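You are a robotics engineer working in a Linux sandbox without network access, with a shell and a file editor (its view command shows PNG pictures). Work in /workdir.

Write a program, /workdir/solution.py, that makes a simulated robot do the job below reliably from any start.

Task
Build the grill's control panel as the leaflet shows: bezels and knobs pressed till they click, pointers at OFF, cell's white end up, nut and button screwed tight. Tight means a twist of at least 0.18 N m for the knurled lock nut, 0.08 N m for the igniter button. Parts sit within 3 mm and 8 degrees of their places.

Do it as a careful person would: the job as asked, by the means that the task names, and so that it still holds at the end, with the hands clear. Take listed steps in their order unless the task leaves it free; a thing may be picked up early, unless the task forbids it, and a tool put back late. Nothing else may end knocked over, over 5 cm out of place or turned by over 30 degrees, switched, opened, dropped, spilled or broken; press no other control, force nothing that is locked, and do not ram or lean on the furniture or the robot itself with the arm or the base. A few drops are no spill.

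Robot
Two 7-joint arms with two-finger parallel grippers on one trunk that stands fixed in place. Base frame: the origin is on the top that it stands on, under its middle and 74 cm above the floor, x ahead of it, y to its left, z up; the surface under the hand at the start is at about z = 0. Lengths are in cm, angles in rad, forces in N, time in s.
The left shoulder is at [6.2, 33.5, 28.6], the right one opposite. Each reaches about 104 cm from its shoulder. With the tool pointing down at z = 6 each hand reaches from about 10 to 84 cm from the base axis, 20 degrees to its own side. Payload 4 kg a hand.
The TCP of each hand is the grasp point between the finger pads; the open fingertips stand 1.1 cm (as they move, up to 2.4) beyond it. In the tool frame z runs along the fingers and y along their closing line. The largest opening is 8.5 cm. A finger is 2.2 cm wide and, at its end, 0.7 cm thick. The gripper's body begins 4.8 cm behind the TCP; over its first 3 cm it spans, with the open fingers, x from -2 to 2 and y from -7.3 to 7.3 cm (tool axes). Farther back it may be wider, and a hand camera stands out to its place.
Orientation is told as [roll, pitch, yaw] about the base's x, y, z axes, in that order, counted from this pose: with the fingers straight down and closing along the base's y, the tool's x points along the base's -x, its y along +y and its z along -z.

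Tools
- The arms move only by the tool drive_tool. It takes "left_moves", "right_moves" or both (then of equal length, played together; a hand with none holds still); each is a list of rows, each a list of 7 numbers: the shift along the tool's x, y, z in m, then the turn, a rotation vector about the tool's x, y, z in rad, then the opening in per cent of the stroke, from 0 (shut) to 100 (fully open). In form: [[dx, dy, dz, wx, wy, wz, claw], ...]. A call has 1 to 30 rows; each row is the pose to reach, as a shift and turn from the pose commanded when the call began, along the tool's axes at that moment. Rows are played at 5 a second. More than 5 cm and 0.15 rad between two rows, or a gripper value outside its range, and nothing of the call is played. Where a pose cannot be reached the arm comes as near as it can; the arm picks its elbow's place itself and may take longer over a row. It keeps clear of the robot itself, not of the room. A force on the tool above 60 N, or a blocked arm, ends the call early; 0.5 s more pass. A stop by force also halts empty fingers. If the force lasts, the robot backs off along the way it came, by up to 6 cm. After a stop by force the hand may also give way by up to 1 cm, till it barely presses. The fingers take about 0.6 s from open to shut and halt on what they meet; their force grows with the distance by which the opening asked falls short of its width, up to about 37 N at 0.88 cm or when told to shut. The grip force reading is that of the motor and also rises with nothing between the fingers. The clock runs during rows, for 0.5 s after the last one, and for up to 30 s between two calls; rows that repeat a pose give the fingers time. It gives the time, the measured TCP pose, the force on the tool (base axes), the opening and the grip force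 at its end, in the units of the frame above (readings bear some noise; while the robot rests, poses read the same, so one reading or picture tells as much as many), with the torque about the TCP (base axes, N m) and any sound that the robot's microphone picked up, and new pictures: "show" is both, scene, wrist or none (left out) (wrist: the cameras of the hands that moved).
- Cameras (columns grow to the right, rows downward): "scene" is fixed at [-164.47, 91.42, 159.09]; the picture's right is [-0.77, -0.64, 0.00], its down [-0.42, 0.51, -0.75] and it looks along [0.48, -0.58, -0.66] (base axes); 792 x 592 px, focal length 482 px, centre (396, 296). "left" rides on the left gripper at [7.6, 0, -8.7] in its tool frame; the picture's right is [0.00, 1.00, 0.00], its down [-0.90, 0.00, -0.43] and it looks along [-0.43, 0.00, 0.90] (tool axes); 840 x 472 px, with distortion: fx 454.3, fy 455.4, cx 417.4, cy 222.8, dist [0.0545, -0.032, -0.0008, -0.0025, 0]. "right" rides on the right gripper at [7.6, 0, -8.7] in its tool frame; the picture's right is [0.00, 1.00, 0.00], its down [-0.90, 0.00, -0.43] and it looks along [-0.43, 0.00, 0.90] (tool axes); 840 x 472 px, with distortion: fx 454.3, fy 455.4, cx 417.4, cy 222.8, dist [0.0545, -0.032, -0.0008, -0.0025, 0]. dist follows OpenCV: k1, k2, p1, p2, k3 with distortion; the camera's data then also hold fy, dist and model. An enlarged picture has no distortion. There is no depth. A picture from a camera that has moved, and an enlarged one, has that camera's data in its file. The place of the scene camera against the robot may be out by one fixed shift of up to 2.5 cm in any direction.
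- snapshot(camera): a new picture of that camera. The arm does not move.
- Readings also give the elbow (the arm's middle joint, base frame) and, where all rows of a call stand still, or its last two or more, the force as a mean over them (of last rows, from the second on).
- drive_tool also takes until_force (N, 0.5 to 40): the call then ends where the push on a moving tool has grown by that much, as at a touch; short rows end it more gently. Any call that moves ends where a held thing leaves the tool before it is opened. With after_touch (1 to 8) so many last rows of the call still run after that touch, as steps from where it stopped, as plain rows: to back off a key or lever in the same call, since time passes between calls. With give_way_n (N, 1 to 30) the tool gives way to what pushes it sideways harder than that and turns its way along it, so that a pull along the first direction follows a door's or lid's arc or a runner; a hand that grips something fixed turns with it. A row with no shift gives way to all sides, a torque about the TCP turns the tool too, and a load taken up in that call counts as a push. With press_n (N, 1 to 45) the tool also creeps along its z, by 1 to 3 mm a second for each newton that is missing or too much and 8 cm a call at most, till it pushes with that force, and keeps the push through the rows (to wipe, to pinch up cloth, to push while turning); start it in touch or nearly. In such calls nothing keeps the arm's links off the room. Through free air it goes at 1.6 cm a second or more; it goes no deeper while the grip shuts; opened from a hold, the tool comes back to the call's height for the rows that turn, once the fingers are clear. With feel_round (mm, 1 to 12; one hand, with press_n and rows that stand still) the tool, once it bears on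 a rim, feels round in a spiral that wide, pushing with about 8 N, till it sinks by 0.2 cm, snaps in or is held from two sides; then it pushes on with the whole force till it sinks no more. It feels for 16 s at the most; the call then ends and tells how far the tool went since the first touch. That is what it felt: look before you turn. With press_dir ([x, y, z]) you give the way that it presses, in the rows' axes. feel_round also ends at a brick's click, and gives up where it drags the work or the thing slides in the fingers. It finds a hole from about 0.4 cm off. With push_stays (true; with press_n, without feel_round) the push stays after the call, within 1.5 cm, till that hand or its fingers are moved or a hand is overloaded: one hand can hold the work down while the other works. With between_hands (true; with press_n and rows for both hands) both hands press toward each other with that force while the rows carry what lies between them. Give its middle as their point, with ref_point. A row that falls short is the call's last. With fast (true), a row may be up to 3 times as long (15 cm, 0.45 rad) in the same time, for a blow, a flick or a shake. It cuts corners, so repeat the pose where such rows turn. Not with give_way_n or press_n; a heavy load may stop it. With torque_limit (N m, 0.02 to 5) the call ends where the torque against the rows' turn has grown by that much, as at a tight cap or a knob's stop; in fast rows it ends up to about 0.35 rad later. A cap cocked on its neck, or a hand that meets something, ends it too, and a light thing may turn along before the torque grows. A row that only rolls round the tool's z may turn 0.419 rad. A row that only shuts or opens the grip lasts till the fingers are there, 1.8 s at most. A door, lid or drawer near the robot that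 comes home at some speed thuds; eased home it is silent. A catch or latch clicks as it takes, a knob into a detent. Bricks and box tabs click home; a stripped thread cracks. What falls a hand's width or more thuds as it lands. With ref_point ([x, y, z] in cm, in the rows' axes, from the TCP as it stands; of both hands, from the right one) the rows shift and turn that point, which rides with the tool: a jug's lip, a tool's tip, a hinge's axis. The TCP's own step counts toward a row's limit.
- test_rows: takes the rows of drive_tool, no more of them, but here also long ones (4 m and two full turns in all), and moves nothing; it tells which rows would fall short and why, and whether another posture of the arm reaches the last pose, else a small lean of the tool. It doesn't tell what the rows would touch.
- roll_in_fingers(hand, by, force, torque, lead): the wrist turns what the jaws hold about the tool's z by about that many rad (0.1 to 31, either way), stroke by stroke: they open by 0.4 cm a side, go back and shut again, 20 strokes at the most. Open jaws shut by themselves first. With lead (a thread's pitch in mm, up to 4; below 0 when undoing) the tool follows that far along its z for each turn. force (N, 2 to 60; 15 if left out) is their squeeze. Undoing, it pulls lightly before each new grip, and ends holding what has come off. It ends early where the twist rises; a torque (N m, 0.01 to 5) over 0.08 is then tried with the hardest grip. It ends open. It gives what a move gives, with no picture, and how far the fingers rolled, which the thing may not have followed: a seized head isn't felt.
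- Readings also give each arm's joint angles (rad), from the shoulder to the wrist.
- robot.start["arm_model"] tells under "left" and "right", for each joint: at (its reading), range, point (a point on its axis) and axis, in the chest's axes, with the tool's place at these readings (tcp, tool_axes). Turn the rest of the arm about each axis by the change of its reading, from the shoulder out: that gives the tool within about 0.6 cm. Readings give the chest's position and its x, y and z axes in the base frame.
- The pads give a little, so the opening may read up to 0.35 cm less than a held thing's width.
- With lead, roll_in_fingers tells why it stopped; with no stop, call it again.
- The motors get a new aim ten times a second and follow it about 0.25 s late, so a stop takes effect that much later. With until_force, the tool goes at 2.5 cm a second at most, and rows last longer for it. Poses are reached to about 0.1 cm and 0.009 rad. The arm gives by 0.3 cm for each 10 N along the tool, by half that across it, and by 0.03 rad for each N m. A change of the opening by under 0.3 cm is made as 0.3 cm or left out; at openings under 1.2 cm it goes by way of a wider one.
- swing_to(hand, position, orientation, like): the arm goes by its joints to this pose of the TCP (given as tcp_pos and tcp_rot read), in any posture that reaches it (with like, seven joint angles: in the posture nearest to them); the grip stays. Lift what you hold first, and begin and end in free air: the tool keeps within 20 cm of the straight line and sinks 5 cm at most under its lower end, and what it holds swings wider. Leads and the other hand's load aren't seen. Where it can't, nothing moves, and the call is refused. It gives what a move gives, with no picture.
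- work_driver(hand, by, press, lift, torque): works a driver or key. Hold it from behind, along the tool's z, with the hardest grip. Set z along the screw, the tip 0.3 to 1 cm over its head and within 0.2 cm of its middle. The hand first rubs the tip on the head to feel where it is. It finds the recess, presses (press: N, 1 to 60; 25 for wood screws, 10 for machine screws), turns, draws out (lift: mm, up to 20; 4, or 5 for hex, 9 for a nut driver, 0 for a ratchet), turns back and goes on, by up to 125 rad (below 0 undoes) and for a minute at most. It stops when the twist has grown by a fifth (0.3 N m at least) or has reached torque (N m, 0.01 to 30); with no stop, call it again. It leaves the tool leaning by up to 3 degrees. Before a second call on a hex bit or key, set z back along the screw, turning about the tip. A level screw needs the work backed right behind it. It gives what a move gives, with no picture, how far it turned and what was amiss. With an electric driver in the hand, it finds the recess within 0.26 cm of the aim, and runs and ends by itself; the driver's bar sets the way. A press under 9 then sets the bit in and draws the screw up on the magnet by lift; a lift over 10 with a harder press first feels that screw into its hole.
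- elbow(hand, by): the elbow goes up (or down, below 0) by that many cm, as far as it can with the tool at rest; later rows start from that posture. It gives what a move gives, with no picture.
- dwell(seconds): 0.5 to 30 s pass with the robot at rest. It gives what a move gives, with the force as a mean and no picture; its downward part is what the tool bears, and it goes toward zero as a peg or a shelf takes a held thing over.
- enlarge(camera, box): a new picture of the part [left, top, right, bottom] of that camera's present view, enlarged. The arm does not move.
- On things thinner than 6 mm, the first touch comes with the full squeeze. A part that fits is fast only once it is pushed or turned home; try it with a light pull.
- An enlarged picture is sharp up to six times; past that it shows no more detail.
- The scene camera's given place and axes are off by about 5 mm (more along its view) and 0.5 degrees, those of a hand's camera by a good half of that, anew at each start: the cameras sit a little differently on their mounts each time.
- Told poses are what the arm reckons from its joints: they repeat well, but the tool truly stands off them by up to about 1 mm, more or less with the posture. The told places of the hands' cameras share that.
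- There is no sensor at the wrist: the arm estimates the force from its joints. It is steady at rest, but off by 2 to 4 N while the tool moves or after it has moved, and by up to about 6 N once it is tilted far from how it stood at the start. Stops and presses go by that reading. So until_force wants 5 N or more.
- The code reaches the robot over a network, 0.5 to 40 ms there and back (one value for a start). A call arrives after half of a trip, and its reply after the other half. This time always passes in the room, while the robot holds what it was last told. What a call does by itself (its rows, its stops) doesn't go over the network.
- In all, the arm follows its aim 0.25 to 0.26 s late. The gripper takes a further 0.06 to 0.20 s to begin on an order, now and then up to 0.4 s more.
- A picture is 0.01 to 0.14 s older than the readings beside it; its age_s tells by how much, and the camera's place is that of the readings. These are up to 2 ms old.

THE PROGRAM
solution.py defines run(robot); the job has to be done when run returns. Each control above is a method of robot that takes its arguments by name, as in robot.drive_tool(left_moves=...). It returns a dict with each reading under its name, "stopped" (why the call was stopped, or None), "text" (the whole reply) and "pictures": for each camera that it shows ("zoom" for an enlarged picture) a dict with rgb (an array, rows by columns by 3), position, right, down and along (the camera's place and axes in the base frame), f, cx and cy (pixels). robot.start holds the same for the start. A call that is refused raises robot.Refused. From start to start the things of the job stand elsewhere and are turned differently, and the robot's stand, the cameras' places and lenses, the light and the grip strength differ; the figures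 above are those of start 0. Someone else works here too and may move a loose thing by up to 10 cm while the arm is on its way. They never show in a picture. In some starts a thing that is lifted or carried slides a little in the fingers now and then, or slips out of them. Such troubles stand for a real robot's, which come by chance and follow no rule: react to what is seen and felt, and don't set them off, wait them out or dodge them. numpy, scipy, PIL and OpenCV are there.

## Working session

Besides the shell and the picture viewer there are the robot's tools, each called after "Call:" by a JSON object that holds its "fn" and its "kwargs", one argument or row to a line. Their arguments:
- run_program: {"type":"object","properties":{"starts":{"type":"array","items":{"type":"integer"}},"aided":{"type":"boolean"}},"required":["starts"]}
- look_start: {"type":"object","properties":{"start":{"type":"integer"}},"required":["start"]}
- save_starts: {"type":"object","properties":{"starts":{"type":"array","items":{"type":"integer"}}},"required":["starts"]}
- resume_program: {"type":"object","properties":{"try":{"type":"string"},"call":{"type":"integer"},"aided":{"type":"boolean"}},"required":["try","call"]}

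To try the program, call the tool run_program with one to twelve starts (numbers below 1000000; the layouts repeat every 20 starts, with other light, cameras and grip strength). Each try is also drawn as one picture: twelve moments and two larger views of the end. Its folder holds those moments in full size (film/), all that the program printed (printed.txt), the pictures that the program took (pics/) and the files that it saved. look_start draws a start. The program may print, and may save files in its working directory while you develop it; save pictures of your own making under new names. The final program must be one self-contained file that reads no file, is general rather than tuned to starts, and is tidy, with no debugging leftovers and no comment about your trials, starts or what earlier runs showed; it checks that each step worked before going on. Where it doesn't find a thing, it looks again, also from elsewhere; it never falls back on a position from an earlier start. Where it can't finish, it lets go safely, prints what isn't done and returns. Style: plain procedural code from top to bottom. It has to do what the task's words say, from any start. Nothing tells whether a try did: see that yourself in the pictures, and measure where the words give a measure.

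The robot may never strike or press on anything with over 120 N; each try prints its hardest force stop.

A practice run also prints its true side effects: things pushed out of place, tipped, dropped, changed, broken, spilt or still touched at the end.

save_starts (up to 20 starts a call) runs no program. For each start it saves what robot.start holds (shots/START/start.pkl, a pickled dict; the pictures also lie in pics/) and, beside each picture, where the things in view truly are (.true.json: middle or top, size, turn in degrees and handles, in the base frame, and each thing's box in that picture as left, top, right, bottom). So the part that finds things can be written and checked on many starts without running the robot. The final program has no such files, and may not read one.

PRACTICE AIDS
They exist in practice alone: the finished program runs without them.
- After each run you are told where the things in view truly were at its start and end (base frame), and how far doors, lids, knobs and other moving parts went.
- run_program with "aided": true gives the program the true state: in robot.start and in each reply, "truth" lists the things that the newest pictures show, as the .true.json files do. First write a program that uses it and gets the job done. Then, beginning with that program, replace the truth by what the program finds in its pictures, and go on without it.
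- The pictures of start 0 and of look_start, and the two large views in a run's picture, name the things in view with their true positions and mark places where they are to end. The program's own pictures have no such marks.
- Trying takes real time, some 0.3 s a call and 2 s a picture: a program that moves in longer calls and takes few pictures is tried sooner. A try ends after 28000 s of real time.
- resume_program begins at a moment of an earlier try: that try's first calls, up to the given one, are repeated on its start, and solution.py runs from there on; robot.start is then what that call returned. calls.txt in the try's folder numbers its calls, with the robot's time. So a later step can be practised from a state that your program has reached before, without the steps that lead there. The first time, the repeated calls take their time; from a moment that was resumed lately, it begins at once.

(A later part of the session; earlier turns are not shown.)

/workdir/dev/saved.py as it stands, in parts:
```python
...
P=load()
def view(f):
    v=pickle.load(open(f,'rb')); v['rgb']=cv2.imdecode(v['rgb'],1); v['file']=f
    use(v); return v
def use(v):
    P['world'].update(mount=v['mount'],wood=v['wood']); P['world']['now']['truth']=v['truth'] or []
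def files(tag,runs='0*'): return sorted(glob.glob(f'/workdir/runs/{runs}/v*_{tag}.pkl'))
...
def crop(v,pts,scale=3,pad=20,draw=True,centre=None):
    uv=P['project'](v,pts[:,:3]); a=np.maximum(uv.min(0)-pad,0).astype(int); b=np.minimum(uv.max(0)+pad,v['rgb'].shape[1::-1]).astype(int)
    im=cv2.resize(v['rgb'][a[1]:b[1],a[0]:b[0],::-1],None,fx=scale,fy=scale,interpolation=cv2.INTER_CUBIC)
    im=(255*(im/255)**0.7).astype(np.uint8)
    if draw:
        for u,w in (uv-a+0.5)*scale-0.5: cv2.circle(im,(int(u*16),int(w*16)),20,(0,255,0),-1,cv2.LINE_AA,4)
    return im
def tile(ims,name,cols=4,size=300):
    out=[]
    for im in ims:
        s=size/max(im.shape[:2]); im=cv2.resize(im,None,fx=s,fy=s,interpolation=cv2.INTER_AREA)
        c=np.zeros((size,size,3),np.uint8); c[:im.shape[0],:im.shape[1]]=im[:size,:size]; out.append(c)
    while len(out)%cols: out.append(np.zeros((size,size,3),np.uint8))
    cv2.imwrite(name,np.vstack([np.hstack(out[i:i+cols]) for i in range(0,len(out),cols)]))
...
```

```bash
cd /workdir && cat dev/saved.py dev/ed.py dev/exp_lay.py dev/part.sh build.py dev/sheet.py; ls runs; nproc; free -g
```

```text
import pickle, glob, numpy as np, cv2, os, sys, math
def load(*names):
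    ns={}; cwd=os.getcwd(); os.chdir('/tmp')
    for f in sorted(glob.glob('/workdir/src/[a-z]_*.py')): exec(compile(open(f).read(),f,'exec'),ns)
    os.chdir(cwd); ns['world']['now']={'clock':0}; ns['save']=lambda *a,**k:None
    return ns
P=load()
def view(f):
    v=pickle.load(open(f,'rb')); v['rgb']=cv2.imdecode(v['rgb'],1); v['file']=f
    use(v); return v
def use(v):
    P['world'].update(mount=v['mount'],wood=v['wood']); P['world']['now']['truth']=v['truth'] or []
def files(tag,runs='0*'): return sorted(glob.glob(f'/workdir/runs/{runs}/v*_{tag}.pkl'))
def true(v,kind,near):
    t=[P['true_place'](t,kind) for t in v['truth'] or [] if t['name']==P['NAMES'][kind]]
    if not t: return None
    p,tilt=min(t,key=lambda q:np.linalg.norm(q[0][:2]-near[:2]))
    return (p,tilt)
def crop(v,pts,scale=3,pad=20,draw=True,centre=None):
    uv=P['project'](v,pts[:,:3]); a=np.maximum(uv.min(0)-pad,0).astype(int); b=np.minimum(uv.max(0)+pad,v['rgb'].shape[1::-1]).astype(int)
    im=cv2.resize(v['rgb'][a[1]:b[1],a[0]:b[0],::-1],None,fx=scale,fy=scale,interpolation=cv2.INTER_CUBIC)
    im=(255*(im/255)**0.7).astype(np.uint8)
    if draw:
        for u,w in (uv-a+0.5)*scale-0.5: cv2.circle(im,(int(u*16),int(w*16)),20,(0,255,0),-1,cv2.LINE_AA,4)
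    return im
def tile(ims,name,cols=4,size=300):
    out=[]
    for im in ims:
        s=size/max(im.shape[:2]); im=cv2.resize(im,None,fx=s,fy=s,interpolation=cv2.INTER_AREA)
        c=np.zeros((size,size,3),np.uint8); c[:im.shape[0],:im.shape[1]]=im[:size,:size]; out.append(c)
    while len(out)%cols: out.append(np.zeros((size,size,3),np.uint8))
    cv2.imwrite(name,np.vstack([np.hstack(out[i:i+cols]) for i in range(0,len(out),cols)]))
def held_outline(v,outline,load=None):
    l=load or v['load']; axes=P['tool_axes'](v['tool'])
    return P['moved'](outline,np.array([*(v['tool'][:3]+axes@l['at']),l['turn']]),axes@P['tool_axes']([0,0,0,0,l['pitch']]).T)
import re
def sub(f,a,b):
    p='/workdir/src/'+f; s=open(p).read(); assert s.count(a)==1,(f,a,s.count(a)); open(p,'w').write(s.replace(a,b))
def func(f,name,text):
    """replace a whole top-level function (text may hold several, or be empty)"""
    p='/workdir/src/'+f; s=open(p).read()
    m=re.search(r'^def '+name+r'\(.*?(?=^\S|\Z)',s,re.S|re.M); assert m,(f,name)
    tail='\n\n\n' if m.end()<len(s) else '\n'
    open(p,'w').write(s[:m.start()]+(text.strip('\n')+tail if text.strip() else '')+s[m.end():])


def run(robot):
    world.update(now={}, heard=[], wood={}, jig={}, working=None, things=[], posts=np.zeros((0, 4)), false=[], lost={}, tried=[],
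                 mount={hand: np.zeros(6) for hand in SIDE}, opening={hand: FULL_OPENING for hand in SIDE})
    note(robot.start)
    world['shoulders'] = {hand: np.array(robot.start['arm_model'][hand]['point'][0]) * [1, 1, 0] + robot.start['chest position'] for hand in SIDE}
    survey(robot)
    pickle.dump({k: v for k, v in world.items() if k != 'now'}, open('world.pkl', 'wb'))
    for kind, end, drop, face in [('valve', 0.95, 0, 0), ('valve', 0.95, 0, 1), ('module', 0.95, 0, 0), ('cell', 0.95, 0, 0), ('button', 0.95, 0, 0), ('knob', 0.95, 0, 0), ('knob', 1.45, 3, 0), ('bezel', 1.4, 0, 0)]:
      try:
        part = PARTS[kind]; grip = part.get('handle', part['grip']); options = []
        for thing in loose(kind):
            if thing.get('laid'): continue
            for hand in SIDE:
                for yaw in (thing['place'][3] + face * TAU / 4 + np.array([0, math.pi]) if 'faces' in part else YAWS):
                    pose = grasp_pose(thing['place'], grip, yaw, -0.62)
                    options.append((awkwardness(hand, [pose, backed(pose, HOVER)], grip[0] + 1.6, obstacles(thing)), dict(thing=thing, hand=hand, grip=grip, yaw=yaw, pitch=-0.62)))
        for cost, plan in sorted(options, key=lambda o: o[0])[:6]:
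            load = take(robot, plan) if cost < math.inf else None
            if load: break
        else:
            log('no grasp', kind); continue
        hand, thing = plan['hand'], plan['thing']
        fake = dict(load, pitch=end, at=np.array([0, 0, 1.2]) + tool_axes([0, 0, 0, 0, end]).T @ [0, 0, -2.5])
        for cost, pose in spare_poses(hand, fake, hand)[:30]:
            if in_reach(robot, hand, route(hand, here(hand), raised(pose, 9), 0, fake) + [wound(hand, raised(pose, -1))], 0): break
        travel(robot, hand, raised(pose, 9), 0, fake); pose = wound(hand, pose)
        move(robot, hand, [raised(pose, 2)], 0, step=1.5, until_force=10)
        if not drop: move(robot, hand, [raised(pose, -2.2)], 0, step=0.25, until_force=6)
        log('laid', kind, here(hand), reading(hand, 'wrist_force'))
        spot = pose[:3] + tool_axes(pose) @ fake['at']
        stand_still(robot, hand, grip[0] + 2); move(robot, hand, [backed(here(hand), 3), raised(backed(here(hand), 3), 12)], grip[0] + 2)
        thing['place'], thing['laid'] = np.array([*spot[:2], 0, 0]), True
        world['posts'] = np.vstack([world['posts'], [*spot[:2], 4, 3]])
        for k, yaw in enumerate((2.0, 3.6)):
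            if travel(robot, hand, np.array([*spot[:2], (22, 12)[k], yaw + azimuth(hand, pose), 0]), FULL_OPENING):
                view = look(robot, hand); save('laid_' + kind, view, kind=kind, guess=thing['place'])
        t = min([t for t in world['now']['truth'] if t['name'] == NAMES[kind]], key=lambda t: np.linalg.norm(t['centre'][:2] - spot[:2])); log('truth', t['centre'], t['yaw'], t['tilt'])
        u, v = project(view, np.array(t['centre'], float)); z = robot.enlarge(camera=hand, box=[int(max(0, u - 100)), int(max(0, v - 70)), int(min(839, u + 100)), int(min(471, v + 70))])['pictures']['zoom']
        cv2.imwrite(f'z{len(SAVED):03d}_{kind}.png', z['rgb'][..., ::-1])
      except Exception: import traceback; log(traceback.format_exc())
    for hand in SIDE:
        use(robot, hand); rise(robot, hand)
        for view in look_from(robot, hand, stations(hand) + stations(hand, world['far'])[::-1]): save('after', view)
        ready(robot, hand)
#!/bin/bash
# part.sh run from to [width]
awk -v a=$2 -v b=$3 '{t=substr($1,2)+0} t>=a && t<=b' /workdir/runs/$1/log.txt | grep -av "   test" | cut -c1-${4:-170}
import sys, glob, ast
text = ''.join(open(f).read() for f in sorted(glob.glob('/workdir/src/[a-z]_*.py')))
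if '--final' in sys.argv:
    text = ''.join(l for l in text.splitlines(True) if not l.rstrip().endswith('# dev'))
    import re; text = re.sub(r'\n{4,}', '\n\n\n', text)
ast.parse(text)
open('/workdir/solution.py', 'w').write(text)
print(len(text.splitlines()), 'lines')
import sys
from PIL import Image, ImageDraw
def sheet(fs,name,cols=2,w=700,rot=180,crop=None):
    l=[]
    for f in fs:
        i=Image.open(f).convert('RGB')
        if crop: i=i.crop(crop)
        i=i.rotate(rot); i=i.resize((w,int(i.size[1]*w/i.size[0])),Image.LANCZOS)
        ImageDraw.Draw(i).text((3,3),'/'.join(f.split('/')[-3:]).replace('pics/','').replace('.png',''),fill=(255,255,0))
        l.append(i)
    h=max(i.size[1] for i in l)
    S=Image.new('RGB',(w*cols,h*((len(l)+cols-1)//cols)))
    for k,i in enumerate(l): S.paste(i,((k%cols)*w,(k//cols)*h))
    S.save(name)
if __name__=='__main__':
    import argparse
    a=argparse.ArgumentParser(); a.add_argument('out'); a.add_argument('fs',nargs='+'); a.add_argument('-c',type=int,default=2); a.add_argument('-w',type=int,default=700); a.add_argument('-r',type=int,default=180); a.add_argument('--crop',default=None)
    x=a.parse_args(); sheet(x.fs,x.out,x.c,x.w,x.r,tuple(map(int,x.crop.split(','))) if x.crop else None)
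002_start1
003_start0
004_start0
005_start0
006_start0
006_start14
007_start0
007_start1
007_start2
007_start3
007_start4
007_start5
007_start6
007_start7
007_start8
007_start9
008_start10
008_start11
008_start12
008_start13
008_start14
008_start15
008_start16
008_start17
008_start18
008_start19
009_start0
010_start0
011_start0
012_start0
013_start0
014_start0
015_start14
015_start17
016_start21
016_start22
016_start25
016_start27
016_start29
016_start30
016_start32
016_start36
017_start0
017_start3
017_start5
018_start0
019_start1
019_start2
019_start3
019_start4
019_start5
019_start6
019_start7
019_start8
020_start6
020_start8
2
               total        used        free      shared  buff/cache   available
Mem:               3           0           3           0           0           3
Swap:              0           0           0
```

```bash
cd /workdir && ls runs/019_start1 | grep -v pkl; for t in sight held built; do for k in valve module panel nut cell button bezel knob; do echo -n "$t/$k $(ls runs/0*/v*_${t}_$k.pkl 2>/dev/null | wc -l)  "; done; echo; done; grep -a "knob" runs/019_start1/log.txt | cut -c1-200 | tail -14; du -sh runs; df -h /workdir | tail -1
```

```text
calls.txt
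film
film.png
log.txt
pics
printed.txt
solution.py
sight/valve 60  sight/module 11  sight/panel 9  sight/nut 12  sight/cell 12  sight/button 11  sight/bezel 36  sight/knob 46  
held/valve 92  held/module 19  held/panel 15  held/nut 15  held/cell 17  held/button 15  held/bezel 62  held/knob 69  
built/valve 35  built/module 8  built/panel 7  built/nut 7  built/cell 7  built/button 7  built/bezel 27  built/knob 24  
[1069]   built knob True ERR [0.0, -0.1, -0.1, -0.23] tilt 0
[1069] choose knob (2.9, 8.5) right at [59.148, -44.495, 0.0, 4.156] yaw 4.451 pitch 0 w 4.5 cost 0.656  end [30.008, 12.502, 10.232, 6.578, 0.0]
[1078]   sight knob [59.124, -44.606, 0.0, 4.151] [0.949, 0.996] ERR [0.02, -0.01, 0.0, 0.01] tilt 0
[1127]   built knob True ERR [0.01, 0.0, -0.0, 0.0] tilt 0
[1127] choose knob (2.9, -8.5) right at [25.719, -36.207, 0.0, 5.997] yaw 3.665 pitch -0.3 w 4.5 cost 5.958 relay end [45.818, 0.315, 3.657, 5.236, -0.3]
[1135]   sight knob [25.862, -36.11, 0.0, 5.886] [0.949, 0.989] ERR [0.06, -0.01, 0.0, 0.0] tilt 0
[1158] choose knob (2.9, -8.5) right at [46.0, 0.0, 0.0, 7.455] yaw 3.927 pitch 0 w 4.5 cost 0.0  end [30.017, -4.498, 10.232, 2.756, 0.0]
[1161]   sight knob [46.141, -0.018, 0.0, 1.177] [0.949, 0.955] ERR [0.04, 0.08, 0.0, 0.03] tilt 0
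[1204]   built knob True ERR [0.02, 0.0, -0.0, 0.02] tilt 0
[1204] choose knob (2.9, -18.5) right at [18.622, -44.393, 0.0, 4.844] yaw 2.356 pitch -0.3 w 4.5 cost 5.917 relay end [37.685, -45.182, 3.657, 0.524, -0.3]
[1209]   sight knob [18.625, -44.613, 0.0, 4.896] [0.948, 0.961] ERR [0.13, -0.11, 0.0, -0.03] tilt 0
[1232] choose knob (2.9, -18.5) right at [38.0, -45.0, 0.0, 3.065] yaw 0.262 pitch 0 w 4.5 cost 0.758  end [30.023, -14.498, 10.232, 3.481, 0.0]
[1237]   sight knob [38.021, -44.966, 0.0, 3.313] [0.845, 0.729] ERR [0.02, -0.07, 0.0, 0.24] tilt 0
[1304]   built knob True ERR [0.02, 0.0, -0.1, 0.19] tilt 0
2.3G	runs
/dev/vda        252G  3.8G   78G   5% /
```

```bash
cd /workdir && cat > /tmp/a.py <<'E'
import sys; sys.path.insert(0,'/workdir/dev')
from saved import *
ims=[]
for k in ['valve','module','nut','cell','button','bezel','knob']:
    fs=files('held_'+k,'019*')
    for f in fs[1:8:3][:3]:
        v=view(f); im=v['rgb'][60:400,248:588,::-1]; ims.append((255*(im/255)**0.7).astype(np.uint8))
tile(ims,'/tmp/t.png',cols=6,size=260)
E
python3 /tmp/a.py
```

```text
(no output)
```

View /tmp/t.png

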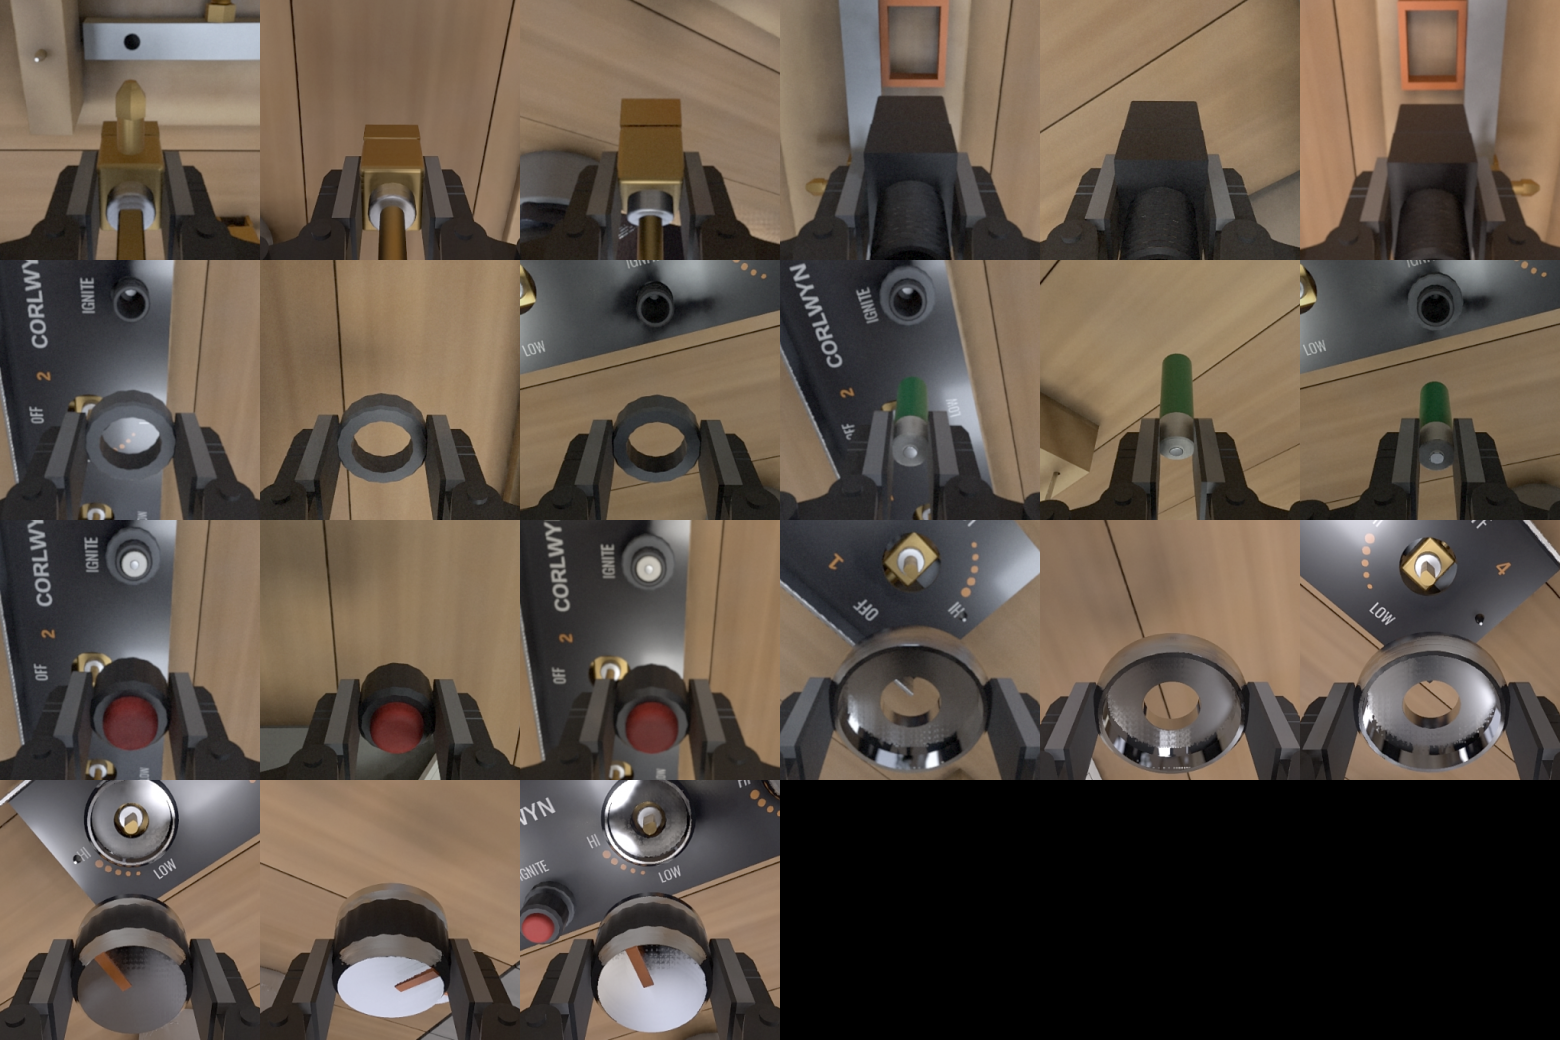

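```bash
mkdir -p /workdir/bak && cd /workdir && cp -r src bak/src_ctx4 && cat > dev/solids.py <<'E'
import numpy as np, math
TAU=2*math.pi
def ring(radius, z, count=12, x=0.0, y=0.0):
    a = np.arange(count) * TAU / count
    return np.column_stack([x + radius * np.cos(a), y + radius * np.sin(a), z + 0 * a, -np.sin(a), np.cos(a), 0 * a])
def stroke(start, end, count=8):
    start, along = np.array(start, float), np.subtract(end, start)
    return np.hstack([start + np.linspace(0, 1, count)[:, None] * along, np.tile(along / np.linalg.norm(along), (count, 1))])
def oblong(half_x, half_y, z, count=8):
    a, b = 0.8 * half_x, 0.8 * half_y
    return np.vstack([stroke((s * half_x, -b, z), (s * half_x, b, z), count) for s in (-1, 1)]
                     + [stroke((-a, s * half_y, z), (a, s * half_y, z), count) for s in (-1, 1)])
SIDEWAYS=np.array([[0,0,1.],[0,1,0],[-1,0,0]])
def solid(colour, bottom, top, size, top_size=None, at=(0, 0, 0), axes=np.eye(3)):
    size = np.atleast_1d(size).astype(float)
    return colour, bottom, top, size, size if top_size is None else np.atleast_1d(top_size).astype(float), np.array(at, float), axes
def material(shape, points):
    found = np.zeros(points.shape[:-1], int)
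    for k, (colour, bottom, top, size, top_size, at, axes) in enumerate(shape):
        local = (points - at) @ axes
        t = (local[..., 2:] - bottom) / (top - bottom)
        across = np.abs(local[..., :2]) if len(size) == 2 else np.linalg.norm(local[..., :2], axis=-1, keepdims=True)
        found[((t > 0) & (t < 1) & (across < size + t * (top_size - size))).all(-1)] = k + 1 if colour else 0
    return found
def all_edges(shape, eye):
    out=[]
    for colour, bottom, top, size, top_size, at, axes in shape:
        ends = np.array([[bottom + 0.15 * (top - bottom)], [top - 0.15 * (top - bottom)]])
        sizes = size + (ends - bottom) / (top - bottom) * (top_size - size)
        if len(size) == 2:
            lines = [oblong(*size, bottom, 6), oblong(*top_size, top, 6)]
            corners = [np.array([a, b]) for a in (-1, 1) for b in (-1, 1)]
        else:
            lines = [ring(size[0], bottom, 28), ring(top_size[0], top, 28)]
            x, y, z = (eye - at) @ axes
            graze = (size[0] - (size - top_size)[0] / (top - bottom) * (z - bottom)) / math.hypot(x, y)
            a=math.atan2(y,x); g=math.acos(np.clip(graze,-1,1))
            corners = [np.array([math.cos(a+s*g),math.sin(a+s*g)]) for s in (-1,1)]
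        lines += [stroke(*np.hstack([sizes * corner, ends]), 4) for corner in corners]
        lines = np.vstack(lines)
        out.append(np.hstack([lines[:, :3] @ axes.T + at, lines[:, 3:] @ axes.T]))
    return np.vstack(out)
def unhidden(shape, points, eye):
    rays = eye - points; rays /= np.linalg.norm(rays, axis=1, keepdims=True)
    return ~material(shape, points[:, None] + np.arange(0.06, 7, 0.08)[:, None] * rays[:, None]).any(1)
N=dict(at=(0,0,2.35),axes=SIDEWAYS)
MODELS={
 'valve':(dict(lx=1.35,ly=1.1,lz=1.2,bz=3.4,cr=0.8,cz=4.0,sr=0.4,sz=6.4,nr=0.4,nz=2.35,h0=2.7,hr=0.5,h1=3.3,tip=3.75,tr=0.25),
   lambda d:[solid('brass',0,d['lz'],(0.15,d['ly']),at=(s*(d['lx']-0.15),0,0)) for s in (-1,1)]+[solid('brass',d['lz'],d['bz'],(d['lx'],d['ly'])),solid('pale',d['bz'],d['cz'],d['cr']),solid('brass',d['cz'],d['sz'],d['sr'])]+
     [solid('brass',a,b,r,t,at=(0,0,d['nz']),axes=SIDEWAYS) for a,b,r,t in ((d['lx'],d['h0'],d['nr'],d['nr']),(d['h0'],d['h1'],d['hr'],d['hr']),(d['h1'],d['tip'],d['hr'],d['tr']))]),
 'module':(dict(x=1.4,y=2.0,z=4.8,r=1.05,top=7.4,m=0.82),lambda d:[solid('grey',0,d['z'],(d['x'],d['y'])),solid('grey',d['z'],d['top'],d['r']),solid(None,2.8,d['top'],d['m'])]),
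 'nut':(dict(r=1.65,h=1.0,m=1.12),lambda d:[solid('grey',0,d['h'],d['r']),solid(None,0,d['h'],d['m'])]),
 'cell':(dict(r=0.7,g=3.5,w=4.85,n=0.27,top=5.0),lambda d:[solid('green',0,d['g'],d['r']),solid('white',d['g'],d['w'],d['r']),solid('white',d['w'],d['top'],d['n'])]),
 'button':(dict(r=1.42,h=1.6,r2=1.2,h2=1.8,c=0.93,top=2.42),lambda d:[solid('dark',0,d['h'],d['r']),solid('dark',d['h'],d['h2'],d['r'],d['r2']),solid('red',d['h2'],d['top'],d['c'])]),
 'bezel':(dict(s=1.6,z0=0.38,r0=2.87,r1=2.55,top=1.3,ri=2.3,rf=2.0,fl=0.7,m=1.05),lambda d:[solid('grey',0,d['z0'],d['s']),solid('grey',d['z0'],d['top'],d['r0'],d['r1']),solid(None,d['fl'],d['top'],d['rf'],d['ri']),solid(None,0,d['fl'],d['m'])]),
 'knob':(dict(r0=2.25,z1=0.8,r1=2.2,z2=2.3,r2=2.1,r3=1.85,top=3.2),lambda d:[solid('grey',0,d['z1'],d['r0'],d['r1']),solid('dark',d['z1'],d['z2'],d['r1']),solid('grey',d['z2'],d['top'],d['r2'],d['r3'])]),
}
E
cat > /tmp/a.py <<'E'
import sys; sys.path.insert(0,'/workdir/dev')
from saved import *
from solids import *
def frame(v):
    if 'load' in v:
        l=v['load']; ax=P['tool_axes'](v['tool']); return v['tool'][:3]+ax@l['at'], ax@P['tool_axes']([0,0,0,0,l['pitch']]).T@P['turned'](l['turn'])
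    return v['place'][:3],P['turned'](v['place'][3])
ims=[]
for k in sys.argv[1:]:
    d,f_=MODELS[k]; shape=f_(d)
    for tag,sl in (('held',slice(1,6,2)),('sight',slice(1,2))):
      for f in files(tag+'_'+k,'019*')[sl]:
        v=view(f); o,R=frame(v); eye=(P['camera'](v)[0]-o)@R
        e=all_edges(shape,eye); e=e[unhidden(shape,e[:,:3],eye)]
        ims.append(crop(v,e[:,:3]@R.T+o,scale=3,pad=12))
tile(ims,'/tmp/t.png',cols=4,size=400)
E
python3 /tmp/a.py button bezel knob
```

```text
(no output)
```

View /tmp/t.png

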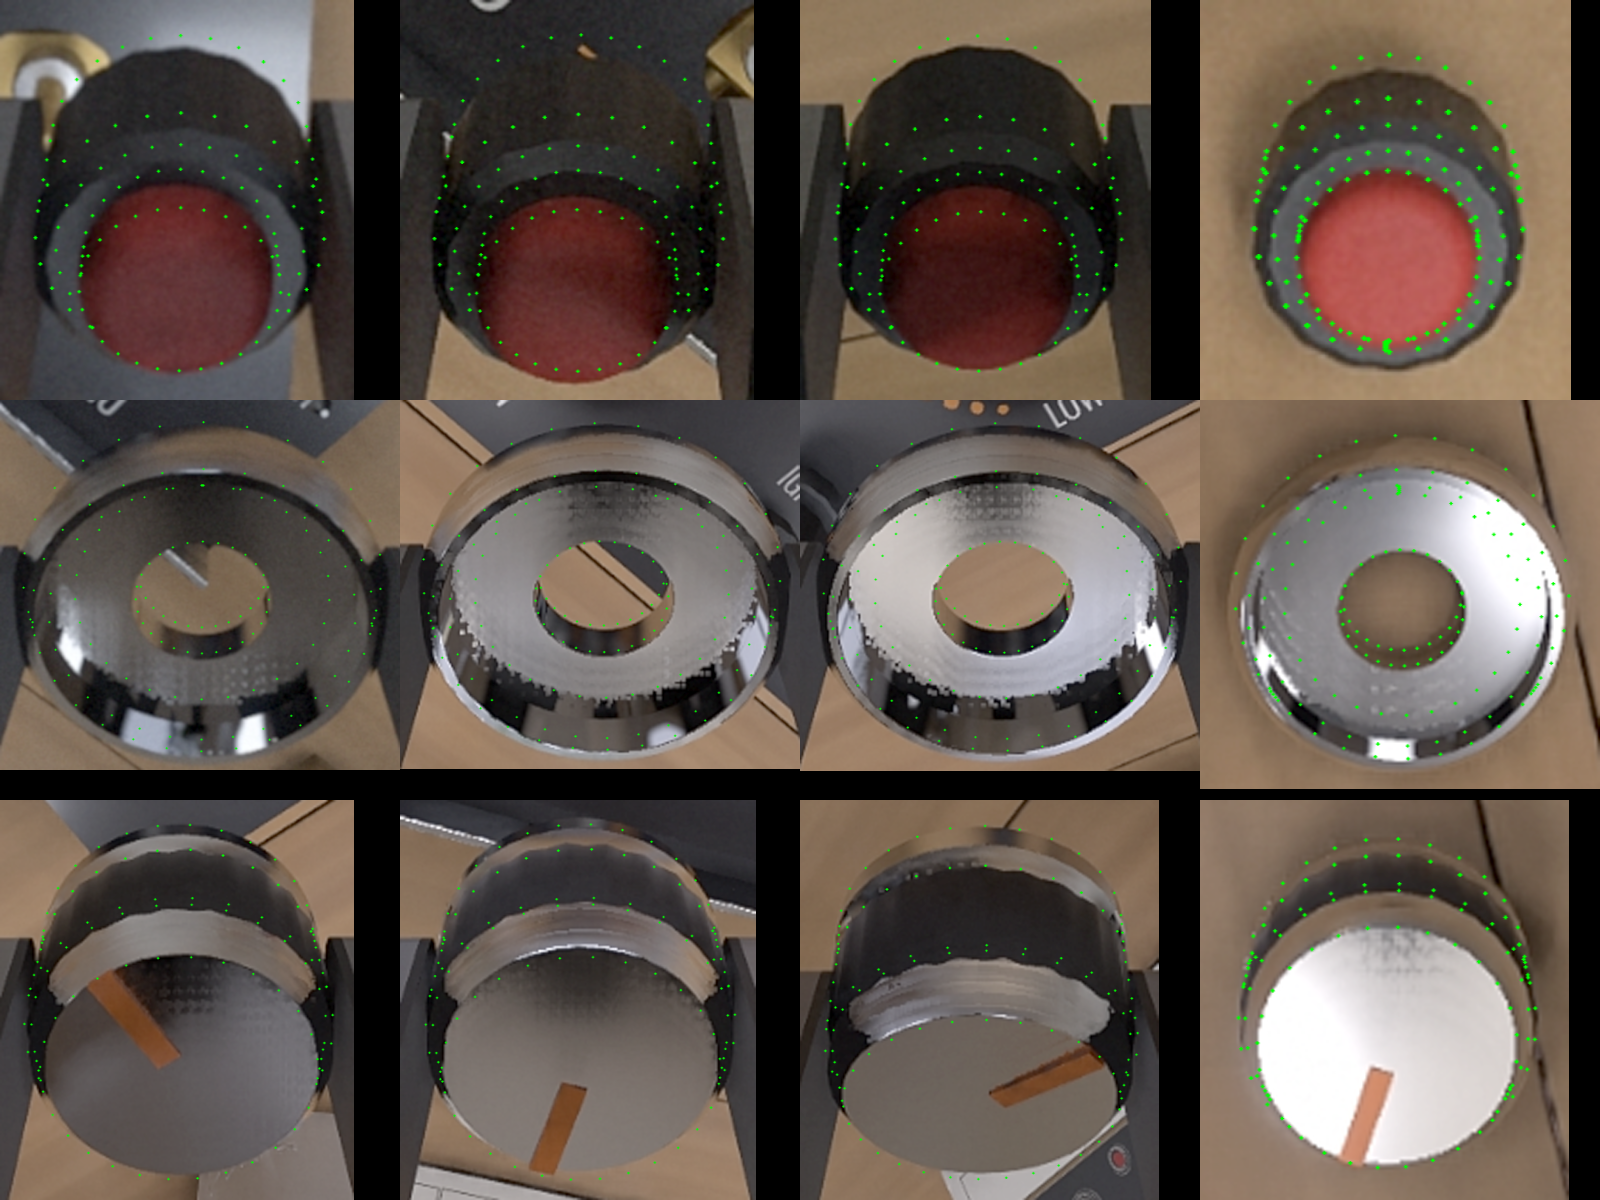

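```bash
cd /workdir && cat > dev/fitdims.py <<'E'
import sys; sys.path.insert(0,'/workdir/dev')
from saved import *
from solids import *
from scipy.spatial.transform import Rotation
def frame(v,c):
    if 'load' in v:
        l=v['load']; ax=P['tool_axes'](v['tool'])
        return v['tool'][:3]+ax@(P['turned'](0,c[3])@l['at']+c[:3]), ax@P['tool_axes']([0,0,0,0,l['pitch']-c[3]]).T@P['turned'](l['turn']+c[4])
    return v['place'][:3]+c[:3],P['turned'](v['place'][3]+c[4])
def fingers(w):
    t=P['fingertip'](w); return [solid('dark',t-6,t,(1.15,1.0),at=(0,s*(w/2+0.97),0)) for s in (-1,1)]
def fit(k,fixed=()):
    d,f_=MODELS[k]; d=dict(d); names=[n for n in d if n not in fixed]
    vs=[view(f) for f in files('held_'+k,'01[89]*')[:36]+files('sight_'+k,'01[89]*')[:30]]
    vs=[v for v in vs if v.get('place') is not None or ('load' in v and abs(v['opening']-v['load']['width'])<0.4)]
    for v in vs: v['c']=np.zeros(5); v['sig']=np.array([.15,.08,.04,.01,.03] if 'load' in v else [.3,.3,.01,.001,.03])
    d0=dict(d)
    for reach in (0.25,0.2,0.15,0.12,0.1,0.08,0.08):
        H=np.eye(len(names))/0.15**2; g=np.array([(d[n]-d0[n])/0.15**2 for n in names]); back=[]; shares=[]
        for v in vs:
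            use(v); cam=P['camera'](v)[0]; o,R=frame(v,v['c']); eye=(cam-o)@R
            shape=f_(d); e=all_edges(shape,eye); keep=unhidden(shape,e[:,:3],eye)
            w=np.hstack([e[:,:3]@R.T+o,e[:,3:]@R.T])
            if 'load' in v:
                ax=P['tool_axes'](v['tool']); keep&=unhidden(fingers(v['opening']),(w[:,:3]-v['tool'][:3])@ax,(cam-v['tool'][:3])@ax)
            uv=P['project'](v,w[:,:3]); keep&=(uv[:,1]<465)&(uv[:,1]>5)
            hits,normals,st=P['edge_hits'](v,w[keep],reach)
            def miss(dd,c):
                o,R=frame(v,c); return ((P['project'](v,all_edges(f_(dd),eye)[keep,:3]@R.T+o)-hits)*normals).sum(1)
            m=miss(d,v['c']); Jd=np.column_stack([(miss(dict(d,**{n:d[n]+1e-3}),v['c'])-m)/1e-3 for n in names]); Jc=np.column_stack([(miss(d,v['c']+n)-m)/1e-3 for n in 1e-3*np.eye(5)])
            W=st/(1+(m/(0.4*reach))**2)**2/0.08**2
            A=Jc.T@(Jc*W[:,None])+np.diag(1/v['sig']**2); B=Jc.T@(Jd*W[:,None]); gc=Jc.T@(W*m)+v['c']/v['sig']**2; Ai=np.linalg.inv(A)
            H+=Jd.T@(Jd*W[:,None])-B.T@Ai@B; g+=Jd.T@(W*m)-B.T@Ai@gc; back.append((Ai,B,gc)); shares.append((st*(abs(m)<0.05)).mean())
        step=-np.linalg.solve(H,g)
        for n,s in zip(names,step): d[n]+=s
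        for v,(Ai,B,gc) in zip(vs,back): v['c']-=Ai@(gc+B@step)
    print(k,{n:round(float(x),2) for n,x in d.items()},'share',np.round(np.percentile(shares,[0,20,50]),2))
    for tag in ('load','place'):
        c=np.array([v['c'] for v in vs if tag in v]); print('  ',tag,len(c),'mean',c.mean(0).round(3),'sd',c.std(0).round(3))
    return d,vs
if __name__=='__main__':
    ims=[]
    for k in sys.argv[1:]:
        d,vs=fit(k); shape=MODELS[k][1](d)
        for v in (vs[1],vs[4],vs[7],vs[-2]):
            use(v); o,R=frame(v,v['c']); eye=(P['camera'](v)[0]-o)@R
            e=all_edges(shape,eye); e=e[unhidden(shape,e[:,:3],eye)]
            ims.append(crop(v,e[:,:3]@R.T+o,scale=2,pad=12))
    tile(ims,'/tmp/t.png',cols=4,size=370)
E
time python3 dev/fitdims.py valve module nut cell
```

```text
valve {'lx': 1.32, 'ly': 1.08, 'lz': 1.2, 'bz': 3.36, 'cr': 0.76, 'cz': 4.11, 'sr': 0.39, 'sz': 6.4, 'nr': 0.44, 'nz': 2.27, 'h0': 2.65, 'hr': 0.49, 'h1': 3.25, 'tip': 3.75, 'tr': 0.19} share [0.18 0.61 0.75]
   load 36 mean [0.048 0.001 0.003 0.002 0.002] sd [0.052 0.034 0.012 0.002 0.006]
   place 27 mean [ 0.018  0.006  0.     0.    -0.002] sd [0.047 0.037 0.    0.    0.023]
module {'x': 1.39, 'y': 2.01, 'z': 4.72, 'r': 1.05, 'top': 7.35, 'm': 0.81} share [0.6  0.71 0.76]
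   load 17 mean [-0.017 -0.031 -0.002 -0.001  0.   ] sd [0.052 0.032 0.007 0.002 0.004]
   place 9 mean [-0.007  0.001 -0.     0.     0.   ] sd [0.021 0.025 0.    0.    0.002]
nut {'r': 1.67, 'h': 0.97, 'm': 1.11} share [0.67 0.78 0.82]
   load 15 mean [-0.011 -0.017 -0.    -0.     0.   ] sd [0.049 0.034 0.003 0.001 0.   ]
   place 11 mean [-0.004  0.     0.     0.    -0.   ] sd [0.005 0.009 0.    0.    0.   ]
cell {'r': 0.69, 'g': 3.64, 'w': 4.83, 'n': 0.23, 'top': 5.01} share [0.22 0.36 0.83]
   load 15 mean [-0.054 -0.011 -0.002 -0.001  0.   ] sd [0.066 0.03  0.003 0.001 0.   ]
   place 10 mean [-0.028  0.031  0.     0.    -0.   ] sd [0.049 0.037 0.    0.    0.   ]
real	0m27.907s
user	0m27.228s
sys	0m0.480s
```

View /tmp/t.png

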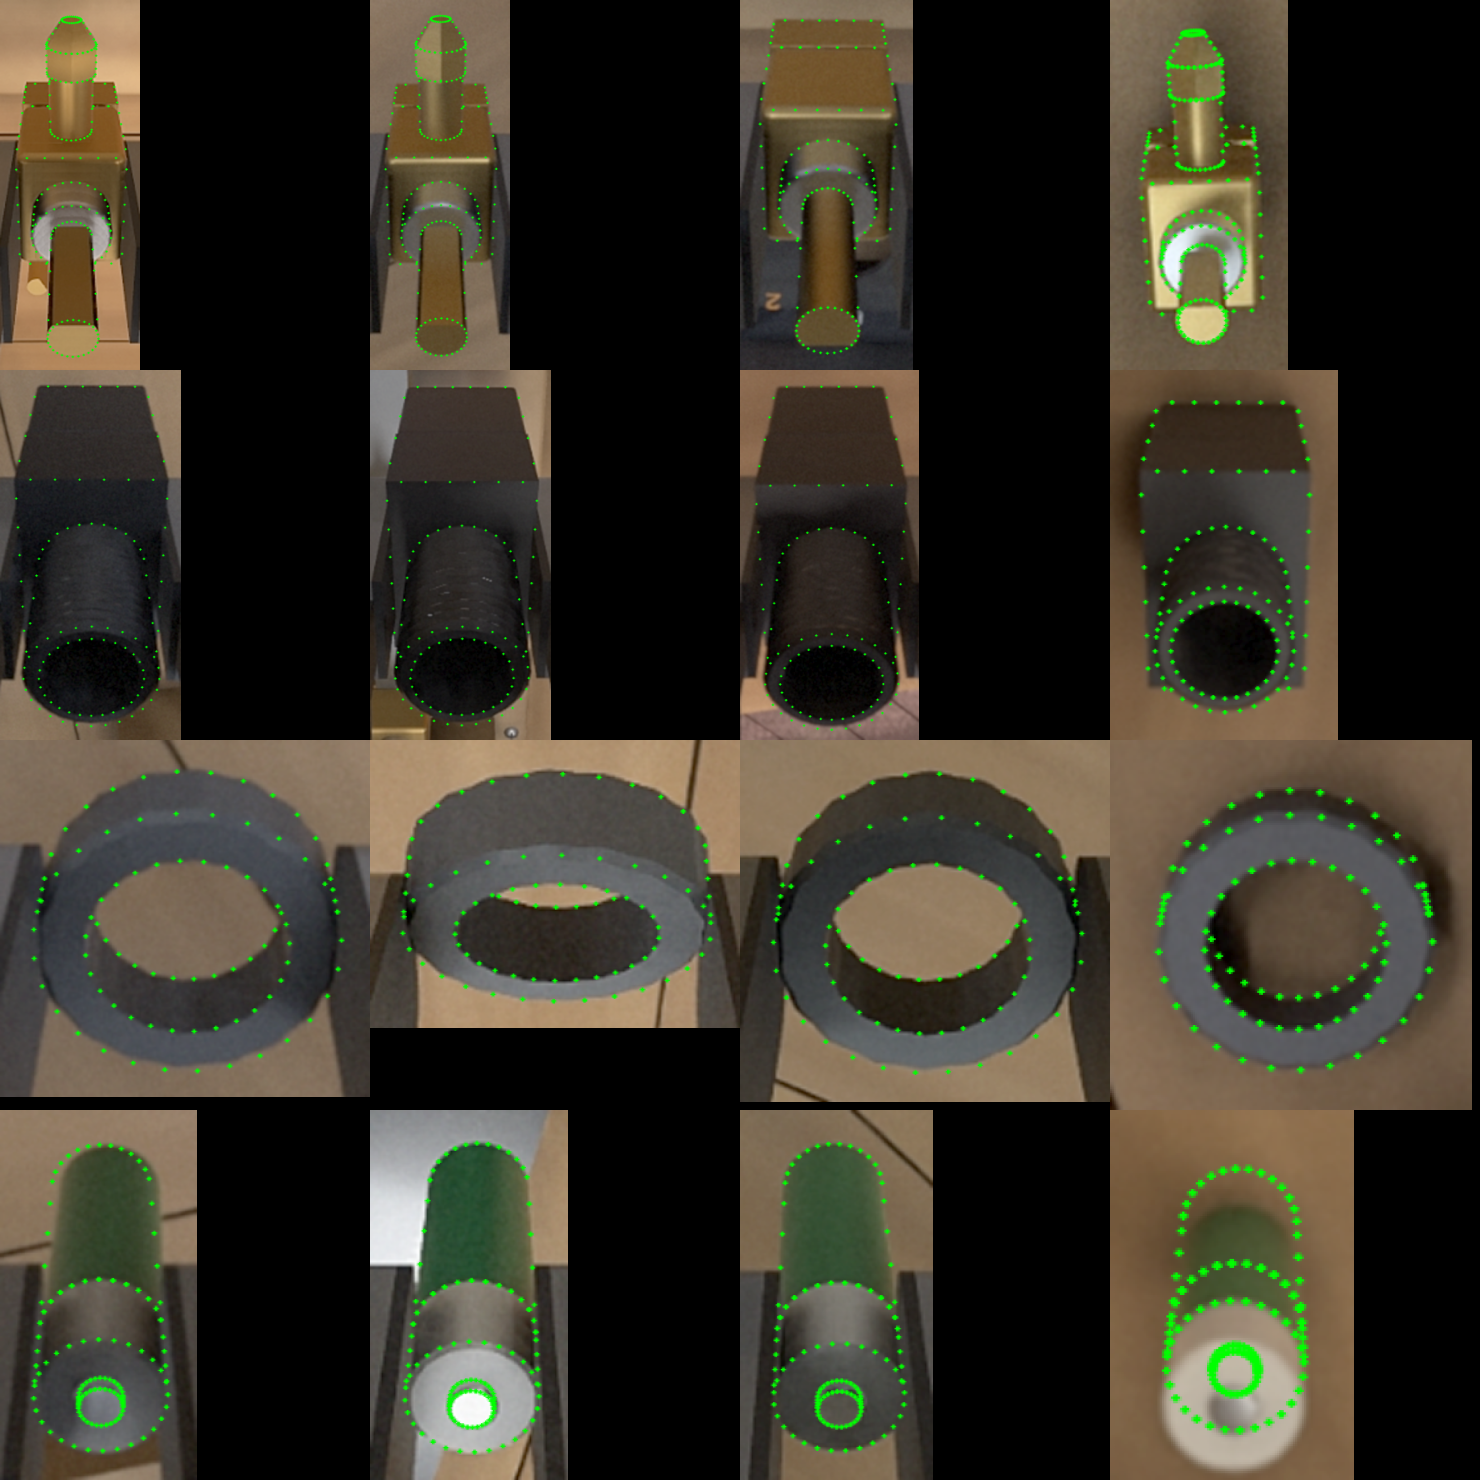

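```bash
cd /workdir && python3 - <<'E'
import re
s=open('dev/solids.py').read()
s=s.replace("dict(r=1.42,h=1.6,r2=1.2,h2=1.8,c=0.93,top=2.42)","dict(r=1.38,h=1.6,r2=1.2,h2=1.9,c=0.9,top=2.47)")
s=s.replace("ri=2.3,rf=2.0,fl=0.7,m=1.05","ri=2.4,rf=2.1,fl=0.7,m=1.05")
open('dev/solids.py','w').write(s)
E
time python3 dev/fitdims.py button bezel knob
```

```text
button {'r': 1.4, 'h': 1.7, 'r2': 1.23, 'h2': 1.95, 'c': 0.93, 'top': 2.33} share [0.48 0.73 0.77]
   load 13 mean [-0.107 -0.035 -0.007 -0.002 -0.   ] sd [0.056 0.027 0.007 0.001 0.   ]
   place 8 mean [-0.018  0.103 -0.     0.     0.   ] sd [0.067 0.044 0.    0.    0.001]
bezel {'s': 1.6, 'z0': 0.33, 'r0': 2.86, 'r1': 2.57, 'top': 1.28, 'ri': 2.5, 'rf': 2.15, 'fl': 0.7, 'm': 1.09} share [0.41 0.51 0.58]
   load 36 mean [-0.041 -0.002 -0.004 -0.002  0.001] sd [0.052 0.029 0.005 0.001 0.006]
   place 28 mean [ 0.006  0.033 -0.     0.    -0.002] sd [0.024 0.017 0.    0.    0.006]
knob {'r0': 2.24, 'z1': 0.87, 'r1': 2.2, 'z2': 2.41, 'r2': 2.08, 'r3': 1.84, 'top': 3.14} share [0.27 0.72 0.76]
   load 36 mean [-0.013  0.014  0.     0.001  0.   ] sd [0.064 0.031 0.01  0.001 0.   ]
   place 30 mean [-0.004  0.02   0.     0.    -0.   ] sd [0.034 0.054 0.    0.    0.   ]
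real	0m13.642s
user	0m12.524s
sys	0m0.544s
```

View /tmp/t.png

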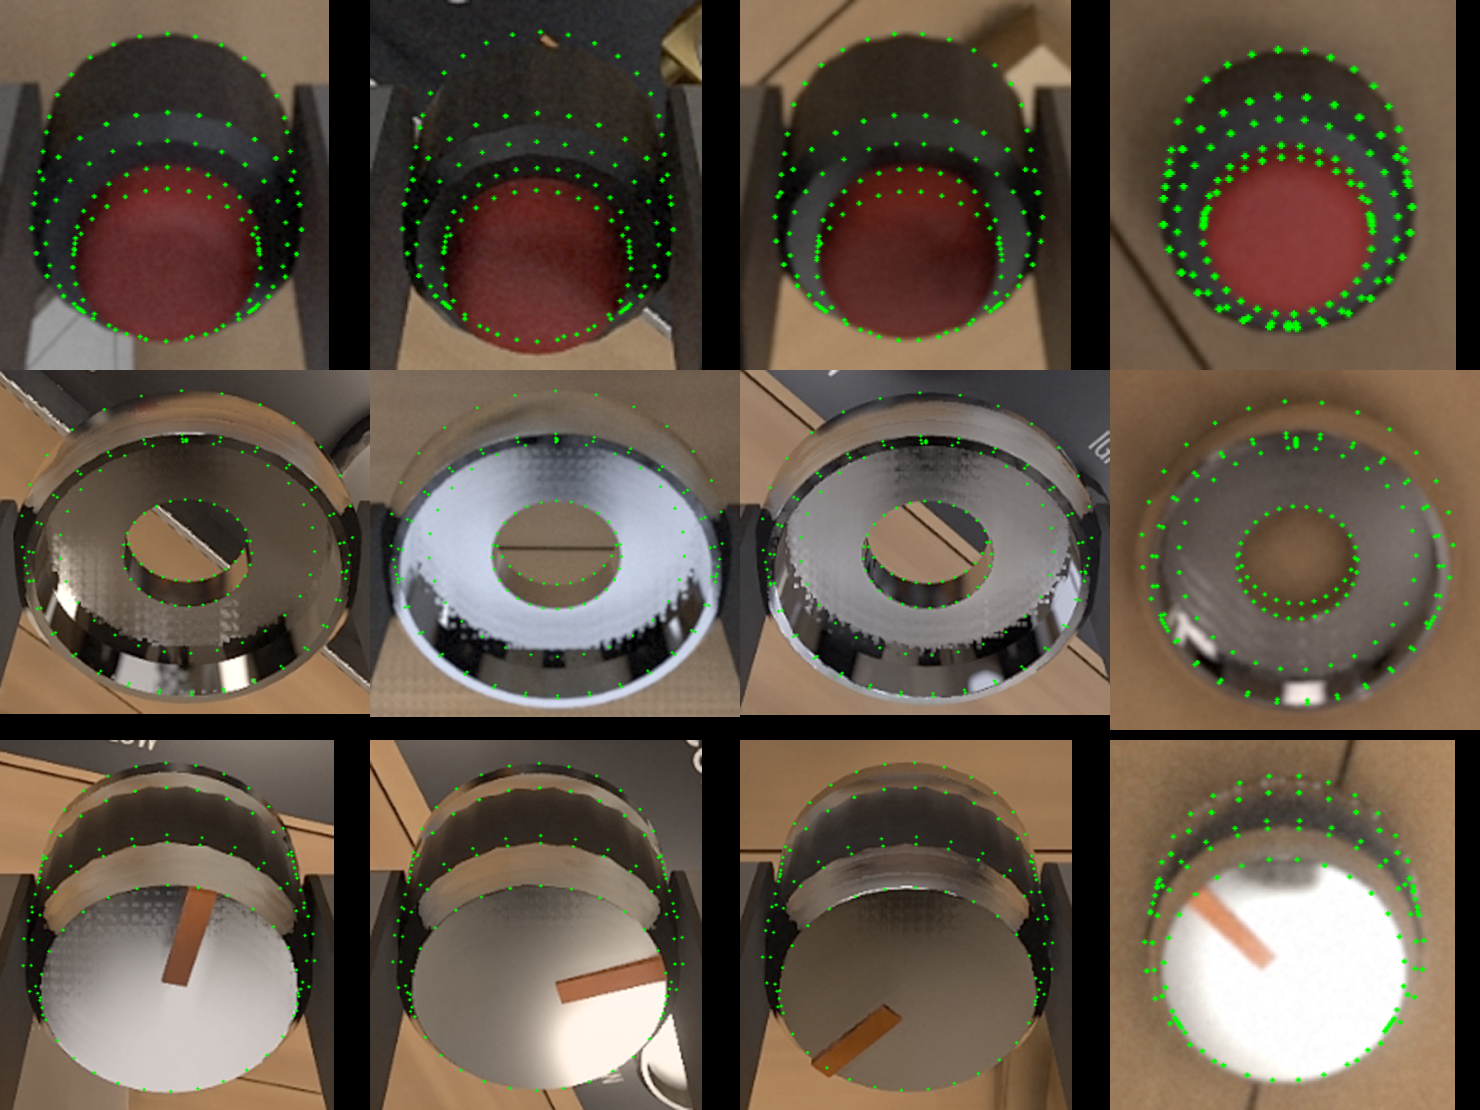

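```bash
cd /workdir
cat > /tmp/a.py <<'E'
import sys; sys.path.insert(0,'/workdir/dev')
from saved import *
from solids import *
from fitdims import frame
shape=[solid('grey',1.2,1.5,(5.5,24.2),at=(2.9,0,0)),solid('grey',0,3.3,(0.15,24.2),at=(8.25,0,0)),solid(None,1.2,1.5,1.17)]+[solid(None,1.2,1.5,1.65,at=(2.9,y,0)) for y in (-18.5,-8.5,8.5,18.5)]
import solids
solids.oblong=lambda a,b,z,c: np.vstack([stroke((s*a,-b,z),(s*a,b,z),int(3*b)+3) for s in (-1,1)]+[stroke((-a,s*b,z),(a,s*b,z),int(3*a)+3) for s in (-1,1)])
ims=[]
for f in files('held_panel','019*')[:2]+files('sight_panel','019*')[:1]+files('built_panel','019*')[:1]:
    v=view(f); o,R=frame(v,np.zeros(5)); eye=(P['camera'](v)[0]-o)@R
    e=all_edges(shape,eye); e=e[unhidden(shape,e[:,:3],eye)]
    im=(255*(v['rgb'][...,::-1]/255)**0.7).astype(np.uint8)
    for u,w in P['project'](v,e[:,:3]@R.T+o): 
        if abs(u)<2000 and abs(w)<2000: cv2.circle(im,(int(u*16),int(w*16)),18,(0,255,0),-1,cv2.LINE_AA,4)
    ims.append(im)
cv2.imwrite('/tmp/t.png',np.vstack([np.hstack(ims[:2]),np.hstack(ims[2:])]))
E
python3 /tmp/a.py
```

```text
(no output)
```

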